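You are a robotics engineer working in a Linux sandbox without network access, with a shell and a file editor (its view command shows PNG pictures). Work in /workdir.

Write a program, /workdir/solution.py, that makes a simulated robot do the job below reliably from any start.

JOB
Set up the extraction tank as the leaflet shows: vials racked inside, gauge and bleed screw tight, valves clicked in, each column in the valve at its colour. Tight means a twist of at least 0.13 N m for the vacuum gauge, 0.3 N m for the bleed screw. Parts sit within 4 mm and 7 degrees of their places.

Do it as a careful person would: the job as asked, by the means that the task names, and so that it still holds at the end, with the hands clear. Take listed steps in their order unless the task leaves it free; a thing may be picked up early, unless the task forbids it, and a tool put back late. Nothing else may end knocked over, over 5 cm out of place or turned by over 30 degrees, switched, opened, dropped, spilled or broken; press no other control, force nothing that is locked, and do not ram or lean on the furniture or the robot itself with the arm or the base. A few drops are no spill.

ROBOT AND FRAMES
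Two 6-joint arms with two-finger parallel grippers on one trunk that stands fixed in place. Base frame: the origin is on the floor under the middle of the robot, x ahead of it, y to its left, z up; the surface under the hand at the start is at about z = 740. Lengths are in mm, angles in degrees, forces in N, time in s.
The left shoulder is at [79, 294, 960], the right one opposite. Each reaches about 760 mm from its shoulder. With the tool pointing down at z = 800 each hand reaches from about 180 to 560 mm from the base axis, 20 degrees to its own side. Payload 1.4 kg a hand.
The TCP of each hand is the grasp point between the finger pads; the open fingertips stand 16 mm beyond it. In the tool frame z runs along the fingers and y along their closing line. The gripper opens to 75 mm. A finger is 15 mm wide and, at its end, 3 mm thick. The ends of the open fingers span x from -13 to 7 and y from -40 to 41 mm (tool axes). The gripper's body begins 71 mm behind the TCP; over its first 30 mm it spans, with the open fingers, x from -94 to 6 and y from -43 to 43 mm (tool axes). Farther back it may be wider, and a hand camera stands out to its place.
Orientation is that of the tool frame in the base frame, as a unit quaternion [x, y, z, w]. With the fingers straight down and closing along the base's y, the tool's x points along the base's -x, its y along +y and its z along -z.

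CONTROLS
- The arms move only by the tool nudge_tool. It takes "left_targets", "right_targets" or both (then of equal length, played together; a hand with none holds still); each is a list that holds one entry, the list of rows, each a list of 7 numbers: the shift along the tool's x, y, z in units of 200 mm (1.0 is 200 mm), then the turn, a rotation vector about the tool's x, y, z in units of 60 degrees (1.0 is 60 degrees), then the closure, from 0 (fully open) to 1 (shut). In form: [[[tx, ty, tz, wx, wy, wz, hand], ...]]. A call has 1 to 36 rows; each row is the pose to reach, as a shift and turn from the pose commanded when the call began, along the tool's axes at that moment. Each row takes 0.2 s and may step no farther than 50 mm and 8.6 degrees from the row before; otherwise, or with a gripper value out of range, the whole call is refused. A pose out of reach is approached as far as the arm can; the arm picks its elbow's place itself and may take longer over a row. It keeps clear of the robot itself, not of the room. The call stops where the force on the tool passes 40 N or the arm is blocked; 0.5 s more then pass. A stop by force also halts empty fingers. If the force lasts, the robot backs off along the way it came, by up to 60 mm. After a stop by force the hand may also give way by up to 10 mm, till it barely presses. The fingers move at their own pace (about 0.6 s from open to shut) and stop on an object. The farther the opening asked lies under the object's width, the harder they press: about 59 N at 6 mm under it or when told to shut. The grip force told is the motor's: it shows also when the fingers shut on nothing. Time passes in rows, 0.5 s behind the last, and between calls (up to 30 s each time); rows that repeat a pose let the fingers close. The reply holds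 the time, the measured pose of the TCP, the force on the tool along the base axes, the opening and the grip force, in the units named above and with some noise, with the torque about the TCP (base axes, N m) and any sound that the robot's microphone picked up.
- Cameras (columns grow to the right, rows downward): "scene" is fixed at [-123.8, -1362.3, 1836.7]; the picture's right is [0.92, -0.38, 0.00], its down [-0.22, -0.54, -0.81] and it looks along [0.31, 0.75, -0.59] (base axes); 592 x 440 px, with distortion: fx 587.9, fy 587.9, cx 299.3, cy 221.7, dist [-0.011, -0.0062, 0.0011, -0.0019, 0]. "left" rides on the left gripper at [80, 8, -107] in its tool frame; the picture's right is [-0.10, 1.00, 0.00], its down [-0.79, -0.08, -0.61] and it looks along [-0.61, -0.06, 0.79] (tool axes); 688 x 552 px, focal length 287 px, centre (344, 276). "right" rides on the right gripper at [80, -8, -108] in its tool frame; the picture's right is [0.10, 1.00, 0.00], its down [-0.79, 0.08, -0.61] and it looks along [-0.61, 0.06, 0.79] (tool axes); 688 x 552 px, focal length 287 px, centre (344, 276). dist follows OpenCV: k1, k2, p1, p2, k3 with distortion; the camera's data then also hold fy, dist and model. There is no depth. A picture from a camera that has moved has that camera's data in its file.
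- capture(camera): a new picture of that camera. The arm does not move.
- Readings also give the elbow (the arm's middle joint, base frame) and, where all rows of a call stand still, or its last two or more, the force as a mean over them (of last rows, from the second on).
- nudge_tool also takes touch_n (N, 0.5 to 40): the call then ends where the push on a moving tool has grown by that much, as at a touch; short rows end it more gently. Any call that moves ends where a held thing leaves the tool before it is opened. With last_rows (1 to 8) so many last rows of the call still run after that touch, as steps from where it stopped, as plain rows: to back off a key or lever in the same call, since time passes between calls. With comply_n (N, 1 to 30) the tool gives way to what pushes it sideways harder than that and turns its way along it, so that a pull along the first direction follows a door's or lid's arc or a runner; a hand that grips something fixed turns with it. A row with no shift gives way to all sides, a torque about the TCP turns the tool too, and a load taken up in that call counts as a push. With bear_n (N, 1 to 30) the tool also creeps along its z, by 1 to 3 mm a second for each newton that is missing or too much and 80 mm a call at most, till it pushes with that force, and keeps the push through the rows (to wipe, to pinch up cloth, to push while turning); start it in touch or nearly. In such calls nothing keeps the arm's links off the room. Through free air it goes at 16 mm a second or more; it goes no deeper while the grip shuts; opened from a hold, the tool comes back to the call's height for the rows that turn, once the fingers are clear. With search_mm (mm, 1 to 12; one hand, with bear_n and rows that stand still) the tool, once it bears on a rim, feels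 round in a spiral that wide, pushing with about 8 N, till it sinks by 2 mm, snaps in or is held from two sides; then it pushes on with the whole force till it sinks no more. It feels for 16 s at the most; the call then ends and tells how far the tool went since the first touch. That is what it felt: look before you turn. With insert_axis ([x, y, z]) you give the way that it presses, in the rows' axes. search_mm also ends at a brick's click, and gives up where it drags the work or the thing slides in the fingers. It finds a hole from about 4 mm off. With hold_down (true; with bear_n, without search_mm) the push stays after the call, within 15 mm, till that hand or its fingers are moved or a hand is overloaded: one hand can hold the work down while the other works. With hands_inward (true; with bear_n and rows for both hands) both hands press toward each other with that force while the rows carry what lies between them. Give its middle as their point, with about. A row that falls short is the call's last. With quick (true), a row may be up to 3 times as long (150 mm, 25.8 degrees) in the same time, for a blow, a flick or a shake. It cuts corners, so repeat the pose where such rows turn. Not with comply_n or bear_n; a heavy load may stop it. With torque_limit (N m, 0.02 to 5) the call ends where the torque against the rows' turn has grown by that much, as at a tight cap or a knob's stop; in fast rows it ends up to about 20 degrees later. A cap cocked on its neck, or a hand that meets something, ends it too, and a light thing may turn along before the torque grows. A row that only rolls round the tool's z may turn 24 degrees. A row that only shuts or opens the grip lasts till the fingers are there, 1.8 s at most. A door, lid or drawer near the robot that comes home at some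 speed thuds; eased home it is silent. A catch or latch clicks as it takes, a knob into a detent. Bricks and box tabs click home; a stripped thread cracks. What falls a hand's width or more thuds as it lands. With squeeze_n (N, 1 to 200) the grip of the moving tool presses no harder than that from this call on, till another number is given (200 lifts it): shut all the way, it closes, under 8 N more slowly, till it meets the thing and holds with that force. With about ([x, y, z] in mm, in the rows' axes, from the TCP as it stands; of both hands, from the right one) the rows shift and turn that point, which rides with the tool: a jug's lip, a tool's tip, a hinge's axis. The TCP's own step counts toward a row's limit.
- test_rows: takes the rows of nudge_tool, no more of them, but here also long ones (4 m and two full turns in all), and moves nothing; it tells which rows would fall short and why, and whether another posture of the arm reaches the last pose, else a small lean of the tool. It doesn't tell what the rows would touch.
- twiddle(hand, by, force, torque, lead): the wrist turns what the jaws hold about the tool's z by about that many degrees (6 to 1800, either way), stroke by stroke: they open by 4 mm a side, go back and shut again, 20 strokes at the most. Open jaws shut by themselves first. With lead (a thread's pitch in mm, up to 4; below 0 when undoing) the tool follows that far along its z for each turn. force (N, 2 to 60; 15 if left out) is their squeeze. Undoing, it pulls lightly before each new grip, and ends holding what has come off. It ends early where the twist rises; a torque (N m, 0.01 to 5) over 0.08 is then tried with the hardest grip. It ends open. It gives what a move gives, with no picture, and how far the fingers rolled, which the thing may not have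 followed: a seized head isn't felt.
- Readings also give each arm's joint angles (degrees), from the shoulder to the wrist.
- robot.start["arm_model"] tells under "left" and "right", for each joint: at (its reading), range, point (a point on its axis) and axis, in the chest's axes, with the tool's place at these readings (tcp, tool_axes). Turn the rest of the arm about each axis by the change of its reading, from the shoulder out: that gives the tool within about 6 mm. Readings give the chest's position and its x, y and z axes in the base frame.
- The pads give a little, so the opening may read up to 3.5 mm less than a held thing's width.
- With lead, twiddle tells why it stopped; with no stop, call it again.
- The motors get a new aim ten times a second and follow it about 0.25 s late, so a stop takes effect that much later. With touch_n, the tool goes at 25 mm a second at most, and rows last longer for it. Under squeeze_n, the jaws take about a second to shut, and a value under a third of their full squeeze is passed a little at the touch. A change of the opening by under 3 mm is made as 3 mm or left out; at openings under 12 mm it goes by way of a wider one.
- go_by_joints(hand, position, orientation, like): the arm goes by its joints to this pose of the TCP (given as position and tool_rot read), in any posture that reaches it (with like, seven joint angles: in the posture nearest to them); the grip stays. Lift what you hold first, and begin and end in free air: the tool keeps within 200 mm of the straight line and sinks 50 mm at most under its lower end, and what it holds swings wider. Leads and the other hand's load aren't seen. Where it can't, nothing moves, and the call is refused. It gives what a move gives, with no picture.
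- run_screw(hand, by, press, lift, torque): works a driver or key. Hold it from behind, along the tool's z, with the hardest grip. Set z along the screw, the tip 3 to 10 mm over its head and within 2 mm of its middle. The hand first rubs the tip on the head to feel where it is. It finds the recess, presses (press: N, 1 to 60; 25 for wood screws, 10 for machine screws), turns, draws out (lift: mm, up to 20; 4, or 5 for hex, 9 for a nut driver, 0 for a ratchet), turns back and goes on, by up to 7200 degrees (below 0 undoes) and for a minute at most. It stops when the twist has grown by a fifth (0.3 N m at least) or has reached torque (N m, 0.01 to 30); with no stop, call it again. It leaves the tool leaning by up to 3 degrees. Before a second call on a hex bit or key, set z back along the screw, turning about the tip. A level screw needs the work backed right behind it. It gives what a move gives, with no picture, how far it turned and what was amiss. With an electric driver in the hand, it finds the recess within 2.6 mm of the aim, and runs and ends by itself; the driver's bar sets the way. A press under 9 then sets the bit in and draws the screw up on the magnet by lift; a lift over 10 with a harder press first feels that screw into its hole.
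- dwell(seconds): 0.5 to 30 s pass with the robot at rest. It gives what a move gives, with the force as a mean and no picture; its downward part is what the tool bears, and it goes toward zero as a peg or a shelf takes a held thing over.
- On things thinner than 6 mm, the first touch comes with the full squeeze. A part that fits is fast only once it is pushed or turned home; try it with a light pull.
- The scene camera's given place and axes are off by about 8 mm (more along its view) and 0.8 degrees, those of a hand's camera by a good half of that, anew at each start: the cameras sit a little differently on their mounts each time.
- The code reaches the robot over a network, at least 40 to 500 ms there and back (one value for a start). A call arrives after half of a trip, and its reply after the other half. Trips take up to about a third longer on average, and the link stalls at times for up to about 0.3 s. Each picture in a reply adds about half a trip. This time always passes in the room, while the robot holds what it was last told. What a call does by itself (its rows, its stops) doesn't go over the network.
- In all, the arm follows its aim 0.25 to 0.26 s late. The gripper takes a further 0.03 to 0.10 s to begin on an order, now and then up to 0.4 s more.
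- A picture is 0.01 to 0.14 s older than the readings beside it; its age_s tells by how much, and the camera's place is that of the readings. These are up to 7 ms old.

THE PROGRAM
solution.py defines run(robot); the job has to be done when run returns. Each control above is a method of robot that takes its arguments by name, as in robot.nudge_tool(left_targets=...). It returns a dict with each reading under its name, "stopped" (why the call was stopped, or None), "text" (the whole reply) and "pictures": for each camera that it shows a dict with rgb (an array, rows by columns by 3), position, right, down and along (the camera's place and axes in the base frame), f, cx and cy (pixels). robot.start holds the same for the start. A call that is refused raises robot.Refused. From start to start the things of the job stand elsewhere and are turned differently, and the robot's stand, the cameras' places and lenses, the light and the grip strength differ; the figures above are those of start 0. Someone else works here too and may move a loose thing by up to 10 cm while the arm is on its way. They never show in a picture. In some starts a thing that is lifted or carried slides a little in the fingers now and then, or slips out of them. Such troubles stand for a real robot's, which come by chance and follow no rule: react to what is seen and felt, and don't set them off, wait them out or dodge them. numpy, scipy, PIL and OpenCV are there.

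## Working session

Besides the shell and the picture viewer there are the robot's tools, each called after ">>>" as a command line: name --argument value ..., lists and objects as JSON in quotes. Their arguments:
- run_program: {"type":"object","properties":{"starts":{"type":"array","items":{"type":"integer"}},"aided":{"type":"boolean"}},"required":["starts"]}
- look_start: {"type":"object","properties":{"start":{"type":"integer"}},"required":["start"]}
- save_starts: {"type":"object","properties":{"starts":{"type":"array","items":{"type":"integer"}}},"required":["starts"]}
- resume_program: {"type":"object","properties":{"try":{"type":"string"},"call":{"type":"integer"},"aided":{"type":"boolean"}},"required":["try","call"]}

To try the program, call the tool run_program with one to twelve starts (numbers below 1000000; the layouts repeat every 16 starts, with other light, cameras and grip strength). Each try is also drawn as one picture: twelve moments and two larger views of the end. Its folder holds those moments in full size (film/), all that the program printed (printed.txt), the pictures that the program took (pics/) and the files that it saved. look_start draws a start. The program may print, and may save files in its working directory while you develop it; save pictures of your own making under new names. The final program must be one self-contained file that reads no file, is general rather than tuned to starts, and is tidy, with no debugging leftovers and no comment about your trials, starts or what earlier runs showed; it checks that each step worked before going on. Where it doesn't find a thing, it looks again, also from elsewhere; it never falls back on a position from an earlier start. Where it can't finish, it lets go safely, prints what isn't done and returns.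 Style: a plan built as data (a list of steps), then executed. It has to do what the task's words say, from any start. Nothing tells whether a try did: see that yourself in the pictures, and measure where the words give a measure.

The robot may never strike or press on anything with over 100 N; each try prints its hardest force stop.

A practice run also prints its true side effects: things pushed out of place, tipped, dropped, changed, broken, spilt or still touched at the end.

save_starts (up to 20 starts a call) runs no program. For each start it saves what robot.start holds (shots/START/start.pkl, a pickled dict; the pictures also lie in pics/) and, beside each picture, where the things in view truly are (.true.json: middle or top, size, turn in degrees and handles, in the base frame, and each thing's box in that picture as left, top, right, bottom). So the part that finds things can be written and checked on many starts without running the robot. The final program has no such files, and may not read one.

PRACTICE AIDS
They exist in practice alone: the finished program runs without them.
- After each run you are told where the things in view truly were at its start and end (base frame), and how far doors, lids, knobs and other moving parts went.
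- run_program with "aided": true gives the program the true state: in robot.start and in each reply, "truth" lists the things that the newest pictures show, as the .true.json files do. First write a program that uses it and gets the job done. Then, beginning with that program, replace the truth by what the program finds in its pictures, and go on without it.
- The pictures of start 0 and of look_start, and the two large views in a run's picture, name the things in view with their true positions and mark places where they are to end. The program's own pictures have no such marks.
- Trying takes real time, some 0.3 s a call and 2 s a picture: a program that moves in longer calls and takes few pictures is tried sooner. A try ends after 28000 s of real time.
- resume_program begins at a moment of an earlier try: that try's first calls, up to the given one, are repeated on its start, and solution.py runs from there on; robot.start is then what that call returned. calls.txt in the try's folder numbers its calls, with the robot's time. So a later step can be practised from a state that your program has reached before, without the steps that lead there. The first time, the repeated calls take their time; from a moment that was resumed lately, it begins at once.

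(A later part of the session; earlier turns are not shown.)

```bash
cd /workdir; wc -l src/*.py dev/*.py; ls runs
```

```text
   301 src/a_motion.py
   185 src/b_shapes.py
   501 src/c_sight.py
   251 src/d_search.py
   169 src/e_room.py
   283 src/f_eyes.py
   202 src/g_grips.py
   504 src/h_hands.py
   193 src/i_job.py
    16 dev/ba.py
    76 dev/ba2.py
    46 dev/ba3.py
    42 dev/base0.py
    34 dev/base1.py
    22 dev/brief.py
    34 dev/cal.py
    11 dev/calls.py
    71 dev/dims.py
    58 dev/dims2.py
    66 dev/dry.py
    10 dev/edge.py
    21 dev/evalfit.py
    28 dev/exp10.py
    64 dev/exp11.py
    30 dev/exp6.py
    27 dev/exp8.py
     3 dev/exp9.py
    34 dev/exp_head.py
    20 dev/expcal.py
    64 dev/fingers.py
    34 dev/fitk.py
    13 dev/gt.py
    33 dev/gt7.py
   113 dev/head.py
    28 dev/kfit.py
    26 dev/kfit2.py
    43 dev/kin.py
    31 dev/lib.py
    38 dev/pick.py
    29 dev/plan_test.py
    14 dev/plot.py
    23 dev/refit.py
    52 dev/rep.py
    15 dev/sheet.py
    19 dev/show.py
    43 dev/srch.py
    17 dev/stiff.py
    11 dev/strokes.py
     8 dev/sub.py
    23 dev/sv.py
    11 dev/svshow.py
    10 dev/t.py
    17 dev/t_seek.py
     3 dev/t_survey.py
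    21 dev/topview.py
     8 dev/truth.py
    17 dev/twist.py
    11 dev/zoom.py
  4077 total
002_start0
003_start0
003_start10
003_start2
003_start4
004_start0
004_start10
004_start2
004_start3
005_start0
005_start13
005_start3
005_start6
006_start0
006_start1
006_start10
006_start11
006_start2
006_start3
006_start4
006_start5
006_start6
006_start7
006_start8
006_start9
007_start0
007_start2
007_start6
007_start8
008_start0
008_start1
008_start13
008_start14
008_start15
008_start4
008_start6
008_start9
009_start0
009_start13
009_start14
009_start2
009_start3
009_start4
009_start8
010_start0
010_start1
010_start10
010_start11
010_start12
010_start13
010_start14
010_start15
010_start4
010_start5
010_start6
010_start7
011_start0
011_start1
011_start13
011_start2
011_start3
011_start4
012_start1
012_start14
012_start2
012_start9
```

```bash
cd /workdir; cat src/h_hands.py
```

```text
# ---------------------------------------------------------------- picking and placing

FULL_SQUEEZE = 200
SQUEEZE = {"vial": 30, **dict.fromkeys(COLOURS, 30)}
PUSHES = (12, 18, 24, 30, 36)
# Where to try a seat, ahead of its middle and beside it, one try after the other.
PROBES = [(0, 0), (0, 0), (0, 0), (1, 0), (-1, 0), (0, 1), (0, -1), (2, 0), (-2, 0)]

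# torque is what to tighten to, with room to spare; drag is what shows that the thread has taken.
Thread = namedtuple("Thread", "torque squeeze drag")
THREADS = {"gauge": Thread(0.25, 30, 0.0), "screw": Thread(0.45, FULL_SQUEEZE, 0.11)}
LEAD = 1.5                                        # mm a turn


def downward(newtons):
    return np.array([0, 0, -newtons, 0, 0, 0.0])


def turned(T, centre, degrees):
    """A frame turned about the upright through a point."""
    return twisted(T, np.r_[0, 0, 0, np.radians(degrees) * UP], centre)


def is_seated(thing, seat):
    return not thing.lost and thing.parent is seat.host and is_in(thing, seat)


class Hands:
    """Takes hold of things and puts them down, looking before and after."""

    def __init__(self, body, belief, arms, eyes):
        self.body, self.belief, self.arms, self.eyes = body, belief, arms, eyes

    def hover(self, hand, T, rise, opening=None):
        """Goes over a frame, drawn in toward the shoulder as far as the reach demands."""
        inward = unit((hand.chain.points[0] - T[:3, 3]) * [1, 1, 0])
        for back in range(0, 80, 4):
            q = hand.solve(shifted(T, rise * UP + back * inward))
            if q is not None:
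                return self.arms.travel(hand, q, opening)
        raise Trouble("the %s hand can't reach that far" % hand.name)

    def confirm(self, hand, thing):
        """Looks whether a thing is where it is believed to be, and finds it if it isn't."""
        before = thing.middle()
        if self.eyes.look(hand).get(thing, 1) > 0.45:
            return norm(thing.middle() - before) < 7
        back = hand.q
        self.eyes.relocate(thing, hand)
        if norm(thing.middle() - before) > 4:
            return False
        self.arms.park(self.belief.other(hand))
        self.arms.travel(hand, back)
        return True

    def stance(self, hand, thing, grip, seat=None, near=None):
        """The best way to stand at a thing or at its seat; a little tighter than planned will do."""
        T, rise = (thing.pose(), lift_of(thing)) if seat is None else (seat_frame(seat), seat.depth + HOVER)
        room = Room(self.belief, hand, [thing], alone=True)
        for tight, higher in ((0, rise), (-3.5, rise - 8)):
            stance = Stances(room, thing, T, higher, seat is None, tight).best(grip, near)
            if stance.frame is not None:
                return stance
        raise Trouble("there is no room for the hand at the %s" % thing.name)

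    def straddle(self, hand, thing, grip):
        """Brings the open fingers round a thing; gives their stance, or None if it has been moved."""
        self.arms.park(self.belief.other(hand))
        stance = self.stance(hand, thing, grip)
        over = apply(thing.pose(), thing.shape.extremes)[:, 2].max() + 30 - stance.frame[2, 3]
        self.hover(hand, stance.frame, over + 16, stance.opening)
        if not self.confirm(hand, thing):
            return None
        stance = self.stance(hand, thing, grip, near=hand.q)
        if gap(hand.pose(), stance.frame)[1] > 20:
            self.hover(hand, stance.frame, over + 16)
        hand.drive.closure = 1 - stance.opening / FULL_OPENING
        above, side = shifted(stance.frame, (over - 6) * UP), stance.frame[:3, 1]
        slack = (stance.opening - grip.width) / 2
        for attempt in range(4):
            self.arms.follow(hand, self.arms.straight(hand, above))
            if abs((hand.pose() - above)[:3, 3] @ side) < 0.3 * slack + 0.3 * attempt and gap(hand.pose(), above)[0] < 6:
                break
            self.arms.rise(hand, 14)
        for attempt in range(5):
            self.arms.follow(hand, self.arms.straight(hand, stance.frame, 8), slop=6)
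            error = (hand.pose() - stance.frame)[:3, 3]
            if (abs(error @ side) < 0.4 * slack + 1 + 0.5 * attempt and abs(error @ cross(UP, side)) < 2.2 + 0.6 * attempt
                    and -3.5 - 0.5 * attempt < error[2] < 2 + 0.5 * attempt):
                return stance
            self.arms.follow(hand, self.arms.straight(hand, above))
        raise Trouble("the fingers don't get round the %s" % thing.name)

    def shut(self, hand, thing, grip, squeeze):
        self.arms.open(hand, 0, squeeze_n=squeeze)
        return grip.width - 5 < hand.opening < grip.width + 5.5

    def grasp(self, hand, thing, grip):
        """Takes hold of a thing; gives the hand's stance, or None if the thing has been moved."""
        stance = self.straddle(hand, thing, grip)
        if stance is None:
            return None
        if not self.shut(hand, thing, grip, SQUEEZE.get(thing.kind, FULL_SQUEEZE)):
            self.let_go(hand, stance.opening, 50)
            self.eyes.relocate(thing, hand)
            raise Trouble("the fingers have missed the %s" % thing.name)
        # The pads centre the thing and turn it square to them.
        nominal = inverse(grip.frame)
        seen = min((inverse(hand.pose()) @ T for T in alike(thing, thing.pose())), key=lambda T: gap(T, nominal)[1])
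        slide = (apply(seen, apply(grip.frame, PADS)) - PADS) * [1, 0, 1]
        local = twisted(nominal, np.r_[slide, turn_of(seen[:3, :3] @ nominal[:3, :3].T) * [0, 1, 0]], np.array(PADS, float))
        hand.source = Seat(None, thing.pose(), 8)
        self.belief.put(thing, hand.pose() @ local, grip_doubt(0.8, 2) + spread(0.2, 0.5), hand, apply(hand.pose(), PADS))
        hand.held, hand.gripped = thing, hand.opening
        return stance

    def let_go(self, hand, opening, rise):
        """Eases off, opens and lifts the hand."""
        self.arms.relax(hand)
        self.arms.open(hand, opening)
        self.arms.rise(hand, rise)

    def release(self, hand, seat, opening):
        thing, T = hand.held, seat_frame(seat)
        if seat.host is None:
            thing.sunk_to = 0.0
            T = shifted(T, (thing.middle() - apply(T, thing.shape.centre)) * [1, 1, 0])
            self.belief.put(thing, T, resting_doubt(thing, 2.5))
        else:
            thing.sunk_to = T[2, 3] + seat.depth
            T = thing.pose() if thing.big else shifted(T, max(offset_from(thing, seat)[1], 0) * UP)
            self.belief.put(thing, T, seated_doubt(thing, 1.5), seat.host)
        hand.held = None
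        self.let_go(hand, opening, apply(T, thing.shape.extremes)[:, 2].max() + 36 - hand.pose()[2, 3])

    def carry(self, hand, seat):
        """Brings what a hand holds over a seat; gives the thing's frame to be within it, and the opening to let go with."""
        thing = hand.held
        for _ in range(3):
            stance = self.stance(hand, thing, Grip(inverse(thing.local), hand.opening, 0), seat)
            final = inverse(seat_frame(seat)) @ stance.frame @ thing.local
            rim = -np.inf if seat.host is None else apply(seat.host.root().pose(), seat.host.root().shape.extremes)[:, 2].max()
            self.hover(hand, stance.frame, max(seat.depth, rim - seat_frame(seat)[2, 3] - 3) + HOVER)
            if seat.host is None or self.confirm(hand, seat.host):
                return final, stance.opening
        raise Trouble("the %s doesn't stay in its place" % seat.host.name)

    def aim_at(self, hand, seat, final, height):
        """The tool's frame at which what it holds is at a height over a seat."""
        return shifted(seat_frame(seat) @ final @ inverse(hand.held.local), height * UP)

    def height(self, hand, seat):
        return offset_from(hand.held, seat)[1]

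    def lower(self, hand, mm):
        """Goes straight down from where the hand is; the soft joints give way to what it meets."""
        self.arms.follow(hand, self.arms.straight(hand, shifted(hand.pose(), -mm * UP), 4), slop=0)
        self.arms.check_hold(hand)

    def bear(self, hand, start, end):
        """Changes the force that a hand bears down with; says whether the arm has stood it."""
        ramp = np.r_[np.linspace(start, end, int(abs(end - start) / 4) + 2)[1:], end]
        return self.arms.follow(hand, [hand.q] * len(ramp), [downward(force) for force in ramp], slop=0)

    def press(self, hand, pushes):
        """Bears down on a held thing, ever harder, till it is heard to snap in; then eases off."""
        snaps, last = self.body.snaps, 0.0
        for newtons in pushes:
            last = newtons * self.bear(hand, last, newtons)
            if not last or self.body.snaps > snaps:
                break
        self.bear(hand, last, 0)
        self.arms.check_hold(hand)

    def peck(self, hand, seat, final):
        """Lines a held thing up just over a seat's mouth and lowers it with a light push."""
        for attempt in range(5):
            mouth = self.aim_at(hand, seat, final, seat.depth + 4)
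            high = shifted(mouth, 9 * UP)
            self.arms.follow(hand, self.arms.straight(hand, high) + self.arms.straight(hand, mouth, 4, high))
            if offset_from(hand.held, seat)[0] < 0.7 + 0.2 * attempt + 0.8 * hand.held.big:
                break
        self.lower(hand, self.height(hand, seat) - max(seat.depth - 12, seat.slack - 6))
        if seat.depth > 15 and self.height(hand, seat) < seat.depth - 5:
            self.arms.follow(hand, self.arms.straight(hand, self.aim_at(hand, seat, final, 9), 8), slop=0)
            self.lower(hand, self.height(hand, seat) + 3)
        if self.height(hand, seat) > seat.slack - 3:
            self.press(hand, [5])

    def has_entered(self, hand, seat, snaps):
        """Whether a held thing is in its seat, by feel and by sight; it is made fast there if the grip allows."""
        thing = hand.held
        if self.body.snaps == snaps and self.height(hand, seat) < seat.slack + 2 and seat.depth < 15:
            self.eyes.look(hand)
        entered = is_in(thing, seat)
        if seat.lock == "thread":
            entered = thing.fast = self.catches(hand, seat) if THREADS[thing.kind].drag else entered
        elif seat.lock == "snap":
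            if entered and self.body.snaps == snaps and tilt_of(hand.pose()) < 32:
                self.press(hand, PUSHES)
            thing.fast = self.body.snaps > snaps
        return entered or thing.fast

    def insert(self, hand, seat):
        """Puts what a hand holds into a seat and keeps hold of it; gives the opening to let go with."""
        thing, snaps = hand.held, self.body.snaps
        final, opening = self.carry(hand, seat)
        if seat.host is None:
            self.arms.follow(hand, self.arms.straight(hand, self.aim_at(hand, seat, final, 6), 6))
            self.lower(hand, self.height(hand, seat) + 3)
            return opening
        for attempt, (ahead, beside) in enumerate(PROBES):
            if attempt in (2, 5) or attempt == 0 and seat.depth < 15 and not thing.big:
                self.eyes.side_look(hand, apply(seat_frame(seat), seat.depth * UP))
            side = hand.pose()[:3, 1] @ seat.host.pose()[:3, :3] * [1, 1, 0]
            probe = (2.5 if thing.big else 1.3) * (ahead * cross(side, UP) + beside * side)
            self.peck(hand, seat._replace(frame=shifted(seat.frame, probe)), final)
            if self.has_entered(hand, seat, snaps):
                return opening
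            self.arms.rise(hand, seat.depth + HOVER - self.height(hand, seat))
            self.arms.check_hold(hand)
            if not self.confirm(hand, seat.host) or gap(hand.pose(), self.aim_at(hand, seat, final, 0))[1] > 15:
                final, opening = self.carry(hand, seat)
        raise Trouble("the %s doesn't go into the %s" % (thing.name, seat.host.name))

    def transfer(self, hand, thing, grip, seat):
        """Picks a thing up and puts it in a seat; says whether it is there."""
        lift = lift_of(thing)
        if self.grasp(hand, thing, grip) is None:
            return False
        thing.sunk_to = 0.0
        self.arms.rise(hand, lift + 8)
        self.arms.check_hold(hand)
        self.eyes.look(hand)
        self.release(hand, seat, self.insert(hand, seat))
        self.confirm(hand, thing)
        return is_seated(thing, seat)

    def upright_grip(self, thing, seat, merit):
        """The hand and the grip from above that suit some work on a seated thing best."""
        planner, options = Planner(self.belief, thing, -1.0), []
        for (now, then), grip in product(zip(planner.source, planner.at(seat)), grips(thing.kind)):
            if tilt_of(grip.frame) < 46 and np.isfinite(then.best(grip).cost + now.best(grip).cost):
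                cost = grip.cost + now.best(grip).cost + 3 * thing.failed.count((now.hand.name, id(grip)))
                options.append((cost - merit(now.hand, now.best(grip)), now.hand, grip))
        if not options:
            raise Trouble("no hand gets at the %s from above" % thing.name)
        return min(options, key=lambda option: option[0])[1:]

    def click(self, hand, thing, grip, seat):
        """Takes hold of a thing that rests in its seat and presses it home; says whether it was there to be taken."""
        snaps, stance = self.body.snaps, self.grasp(hand, thing, grip)
        if stance is None:
            return False
        self.press(hand, PUSHES + (44,) * (len(thing.failed) > 0))
        thing.fast = self.body.snaps > snaps
        self.release(hand, seat, stance.opening)
        self.confirm(hand, thing)
        if not thing.fast:
            raise Trouble("the %s hasn't clicked in" % thing.name)
        return True

    def choose(self, thing, seat, keep_off, aside):
        """The hand, the grip and the seat of a thing's next transfer; small things that hem it in are moved first."""
        for _ in range(3):
            for tight in (0, -2.5):
                plan = Planner(self.belief, thing, tight).plan(seat, keep_off, aside)
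                if plan:
                    return plan[1:]
            near = [other for other in self.belief.known() if not other.big and other is not thing and other.parent is None]
            for other in sorted(near, key=lambda other: norm(other.middle() - thing.middle()))[:3]:
                plan = Planner(self.belief, other).plan(None, lambda places: np.linalg.norm(places - thing.middle()[:2], axis=1) < 130, True)
                if plan and norm(other.middle() - thing.middle()) < thing.shape.radius + 90:
                    self.transfer(plan[1], other, *plan[2:])
                    break
            else:
                break
        raise Trouble("no hand can bring the %s to its place" % thing.name)

    def move(self, thing, seat, keep_off=nowhere, aside=False):
        """Takes a thing one move nearer to a seat, or with aside to a stop; says whether that has gone as planned."""
        clicking = not aside and seat.lock == "snap" and is_seated(thing, seat)
        if clicking:
            hand, grip = self.upright_grip(thing, seat, lambda hand, stance: min(hand.chain.strength(hand.solve(stance.frame)), 42) / 4)
        else:
            hand, grip, seat = self.choose(thing, seat, keep_off, aside)
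        try:
            return (self.click if clicking else self.transfer)(hand, thing, grip, seat)
        except Trouble as trouble:
            print("Trying again, since %s." % trouble)
            thing.failed.append((hand.name, id(grip)))
            self.recover()
            return False

    def bring(self, thing, seat):
        """Sees to it that a thing is in a seat."""
        thing.goal = seat
        for _ in range(10):
            self.eyes.review(thing)
            if thing.parent is seat.host and not thing.fast and not is_in(thing, seat):
                self.eyes.relocate(thing)
            if thing.fast or is_seated(thing, seat) and seat.lock != "snap":
                return
            self.move(thing, seat)
        raise Trouble("the %s couldn't be brought to its place" % thing.name)

    def put_aside(self, thing, keep_off, seat):
        """Gets a thing out of a zone, to where it is handy for a seat."""
        for _ in range(4):
            self.eyes.review(thing)
            if not keep_off(thing.middle()[None, :2])[0] or self.move(thing, seat, keep_off, True):
                return
        raise Trouble("the %s stays in the way" % thing.name)

    # ------------------------------------------------------------ after a mishap

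    def recover(self):
        """Leaves both hands empty, with what they held put down safely."""
        for hand in self.belief.hands.values():
            if hand.held is not None:
                self.arms.relax(hand)
                try:
                    if hand.holds():
                        self.set_down(hand)
                except Trouble as trouble:
                    print("Letting go, since %s." % trouble)
            if hand.held is not None:
                self.abandon(hand)

    def set_down(self, hand):
        """Puts what a hand holds in the handiest free place; a thing that is fast stays where it is."""
        thing, stop = hand.held, hand.source
        if thing.fast:
            return self.release(hand, thing.goal, hand.opening + 14)
        self.arms.rise(hand, 30)
        self.eyes.look(hand)
        if not thing.big:
            planner, grip = Planner(self.belief, thing), Grip(inverse(thing.local), hand.opening, 0)
            side, best = list(self.belief.hands.values()).index(hand), np.inf
            for extra, seat in planner.stops(nowhere):
                stances = planner.at(seat)[side]
                if extra + stances.bound(grip) < best and extra + stances.best(grip).cost < best:
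                    best, stop = extra + stances.best(grip).cost, seat
        self.release(hand, stop, self.insert(hand, stop))
        self.confirm(hand, thing)

    def abandon(self, hand):
        """Lowers what a hand still holds onto whatever is under it and lets go; the thing has to be found anew."""
        thing, room = hand.held, Room(self.belief, hand, alone=True)
        if hand.holds():
            self.arms.rise(hand, -next((mm for mm in range(0, 300, 3) if room.distance(
                apply(shifted(thing.pose(), -mm * UP), thing.shape.cloud)) < 0), 0))
        hand.held = None
        self.belief.lose(thing)
        self.let_go(hand, min(hand.gripped + 16, FULL_OPENING), 40)

    # ------------------------------------------------------------ screwing

    def sweep(self, hand, thing, T, opening):
        """The widest range of turns about an upright thing that a hand has from a frame, as its two ends in degrees."""
        room, ends = Room(self.belief, hand, [thing], alone=True), [0, 0]
        for k, step in enumerate((-5, 5)):
            while abs(ends[k]) < 220 and ends[1] - ends[0] < 300:
                S = turned(T, thing.middle(), ends[k] + step)
                q = hand.solve(S)
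                if q is None or hand.leeway(q) < 5 or min(room.clearance(S, opening), room.arm_room(q, opening)) < 1:
                    break
                ends[k] += step
        return ends

    def swing(self, hand, T, centre, start, end, newtons=0.0, pace=7.0, **options):
        """Turns a hand from one angle to another about the upright through a point; says whether it got there."""
        path = [hand.solve(turned(T, centre, angle)) for angle in np.linspace(start, end, int(abs(end - start) / pace) + 2)[1:]]
        if any(q is None for q in path):
            raise Trouble("the %s hand can't turn that far" % hand.name)
        return self.arms.follow(hand, path, [downward(newtons)] * len(path), slop=0 if newtons else 5, **options)

    def catches(self, hand, seat):
        """Whether the thread of a held thing has taken: a little turn then meets some drag."""
        thing, T, drags = hand.held, hand.pose(), []
        beside, above, _ = offset_from(thing, seat)
        if beside > 5 or above > seat.slack + 2:
            return False
        centre = thing.middle()
        angles = np.linspace(0, max(self.sweep(hand, thing, T, hand.opening)[0], -48), 5)
        for start, end in zip(angles, angles[1:]):
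            self.swing(hand, T, centre, start, end, 5, 4)
            drags.append(hand.drive.torque[2])
        self.arms.check_hold(hand)
        return angles[-1] > -20 or np.mean(drags[1:]) > THREADS[thing.kind].drag

    def screw_down(self, thing, seat, torque):
        """Turns a thing stroke by stroke, till two strokes in a row have run up against a torque."""
        def merit(hand, stance):
            low, high = self.sweep(hand, thing, *stance[1:])
            return min(high - low, 220) / 50 - 10 * (high - low < 40) - abs(tilt_of(stance.frame) - 15) / 10

        hand, grip = self.upright_grip(thing, seat, merit)
        stance = self.straddle(hand, thing, grip)
        if stance is None:
            raise Trouble("the %s doesn't stay in its place" % thing.name)
        centre, height = thing.middle(), np.clip(offset_from(thing, seat)[1], 0, seat.slack)
        low, high = self.sweep(hand, thing, shifted(stance.frame, -height * UP), stance.opening)
        angle = turns = stops = 0
        try:
            while stops < 2 and turns < seat.slack / LEAD + 2:
                T = shifted(stance.frame, -min(LEAD * turns + 1, height + 1) * UP)
                start = min(high, angle + 70) if stops else high
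                self.swing(hand, T, centre, angle, start)
                if not self.shut(hand, thing, grip, THREADS[thing.kind].squeeze):
                    raise Trouble("the fingers have missed the %s" % thing.name)
                self.bear(hand, 0, 8)
                free = self.swing(hand, T, centre, start, low, 8, 3 if stops else 7, torque_limit=torque)
                stops = 0 if free and hand.drive.torque[2] < torque else stops + 1
                halfway = (low + start) / 2
                angle = halfway + np.degrees(angle_about(UP, turned(T, centre, halfway)[:3, 1], hand.pose()[:3, 1]))
                turns += max(start - angle, 20) / 360
                self.arms.relax(hand)
                self.arms.open(hand, stance.opening)
        finally:
            self.let_go(hand, stance.opening, 45)
            thing.local = shifted(thing.local, -min(LEAD * turns, height) * UP)
            self.belief.loosen(thing, spread([0.3, 0.3, 3], 0.3), thing.middle())
        return hand

    def tighten(self, thing, seat):
        """Screws a thing tight, and looks whether it has come all the way down."""
        for share in (1, 1.2, 1.4):
            self.eyes.relocate(thing, self.screw_down(thing, seat, share * THREADS[thing.kind].torque))
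            if thing.parent is not seat.host:
                break
            if offset_from(thing, seat)[1] < 2.2:
                return
        raise Trouble("the %s doesn't get tight" % thing.name)

    # ------------------------------------------------------------ the bench and the tank

    def feels_bench(self, hand, x, y):
        """Whether the shut fingers meet the bench at a place."""
        self.arms.park(self.belief.other(hand))
        room = Room(self.belief, hand)
        for yaw in (0, -45, 45, -90, 90):
            T = tool([x, y, BENCH], yaw * hand.side, 5) @ frame([0, 0, -16])
            postures = [hand.solve(shifted(T, z * UP)) for z in (20, 70)]
            if all(q is not None and room.passage(q, 0) > 6 for q in postures) and hand.solve(shifted(T, -15 * UP)) is not None:
                self.arms.travel(hand, postures[1], 0)
                self.arms.follow(hand, self.arms.straight(hand, shifted(T, 10 * UP)))
                self.arms.follow(hand, self.arms.straight(hand, shifted(T, -14 * UP), 4), slop=0)
                met = hand.pose()[2, 3] > T[2, 3] - 6
                self.arms.rise(hand, 70)
                return met
        return False

    def wall_grip(self, hand, T, pitch):
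        """The tool's frame that pinches the end wall on a hand's side, for a frame of the tank."""
        left = T[:3, 0] * np.sign(T[1, 0])
        return tool(T[:3, 3] + hand.side * 126.5 * left + 83 * UP, heading(left) - 90, pitch) @ frame([8, 0, -7])

    def draw(self, tank, goal):
        """Slides the tank over the bench with both hands."""
        hands, pitches = list(self.belief.hands.values()), {}
        for hand in hands:
            for pitch in range(15, 70, 5):
                postures = [hand.solve(shifted(self.wall_grip(hand, T, pitch), z * UP)) for T in (tank.pose(), goal) for z in (0, 45)]
                if all(q is not None and hand.leeway(q) > 5 for q in postures):
                    pitches.setdefault(hand, pitch)
            if hand not in pitches:
                raise Trouble("the tank is out of reach")
        for hand in hands:
            self.arms.park(hand)
        for hand in hands:
            self.hover(hand, self.wall_grip(hand, tank.pose(), pitches[hand]), 45, 26)
            if not self.confirm(hand, tank):
                return
        for hand in hands:
            for z in (26, 0):
                self.arms.follow(hand, self.arms.straight(hand, shifted(self.wall_grip(hand, tank.pose(), pitches[hand]), z * UP), 8))
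        for hand in hands:
            self.arms.open(hand, 0, squeeze_n=FULL_SQUEEZE)
        pull = 7.0
        for _ in range(4 * all(2 < hand.opening < 11 for hand in hands)):
            start, before = tank.pose(), [hand.pose() for hand in hands]
            if norm((goal - start)[:2, 3]) < 5:
                break
            shares = np.linspace(0, 1, int(gap(start, goal)[0] / 5) + 3)[1:]
            paths = {hand.name: [hand.solve(blend(start, goal, s) @ inverse(start) @ T) for s in shares] for hand, T in zip(hands, before)}
            if any(q is None for path in paths.values() for q in path):
                break
            wrench = np.r_[pull * unit((goal - start)[:3, 3]), 0, 0, 0]
            self.body.follow(paths, {name: [wrench] * len(shares) for name in paths}, slop=0)
            self.arms.sync()
            (a, b), (c, d) = [apply(T, PADS) for T in before], [apply(hand.pose(), PADS) for hand in hands]
            moved = np.r_[(c + d - a - b) / 2 * [1, 1, 0], angle_about(UP, b - a, d - c) * UP]
            tank.local = twisted(tank.local, moved, (a + b) / 2)
            self.belief.loosen(tank, resting_doubt(tank, 2.5), tank.middle())
            pull += 1.5
        self.body.follow({hand.name: [hand.q] * 2 for hand in hands}, slop=0)
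        for hand in hands:
            self.arms.open(hand, 26)
        for hand in hands:
            self.arms.rise(hand, 45)
        for hand in hands:
            self.confirm(hand, tank)
```

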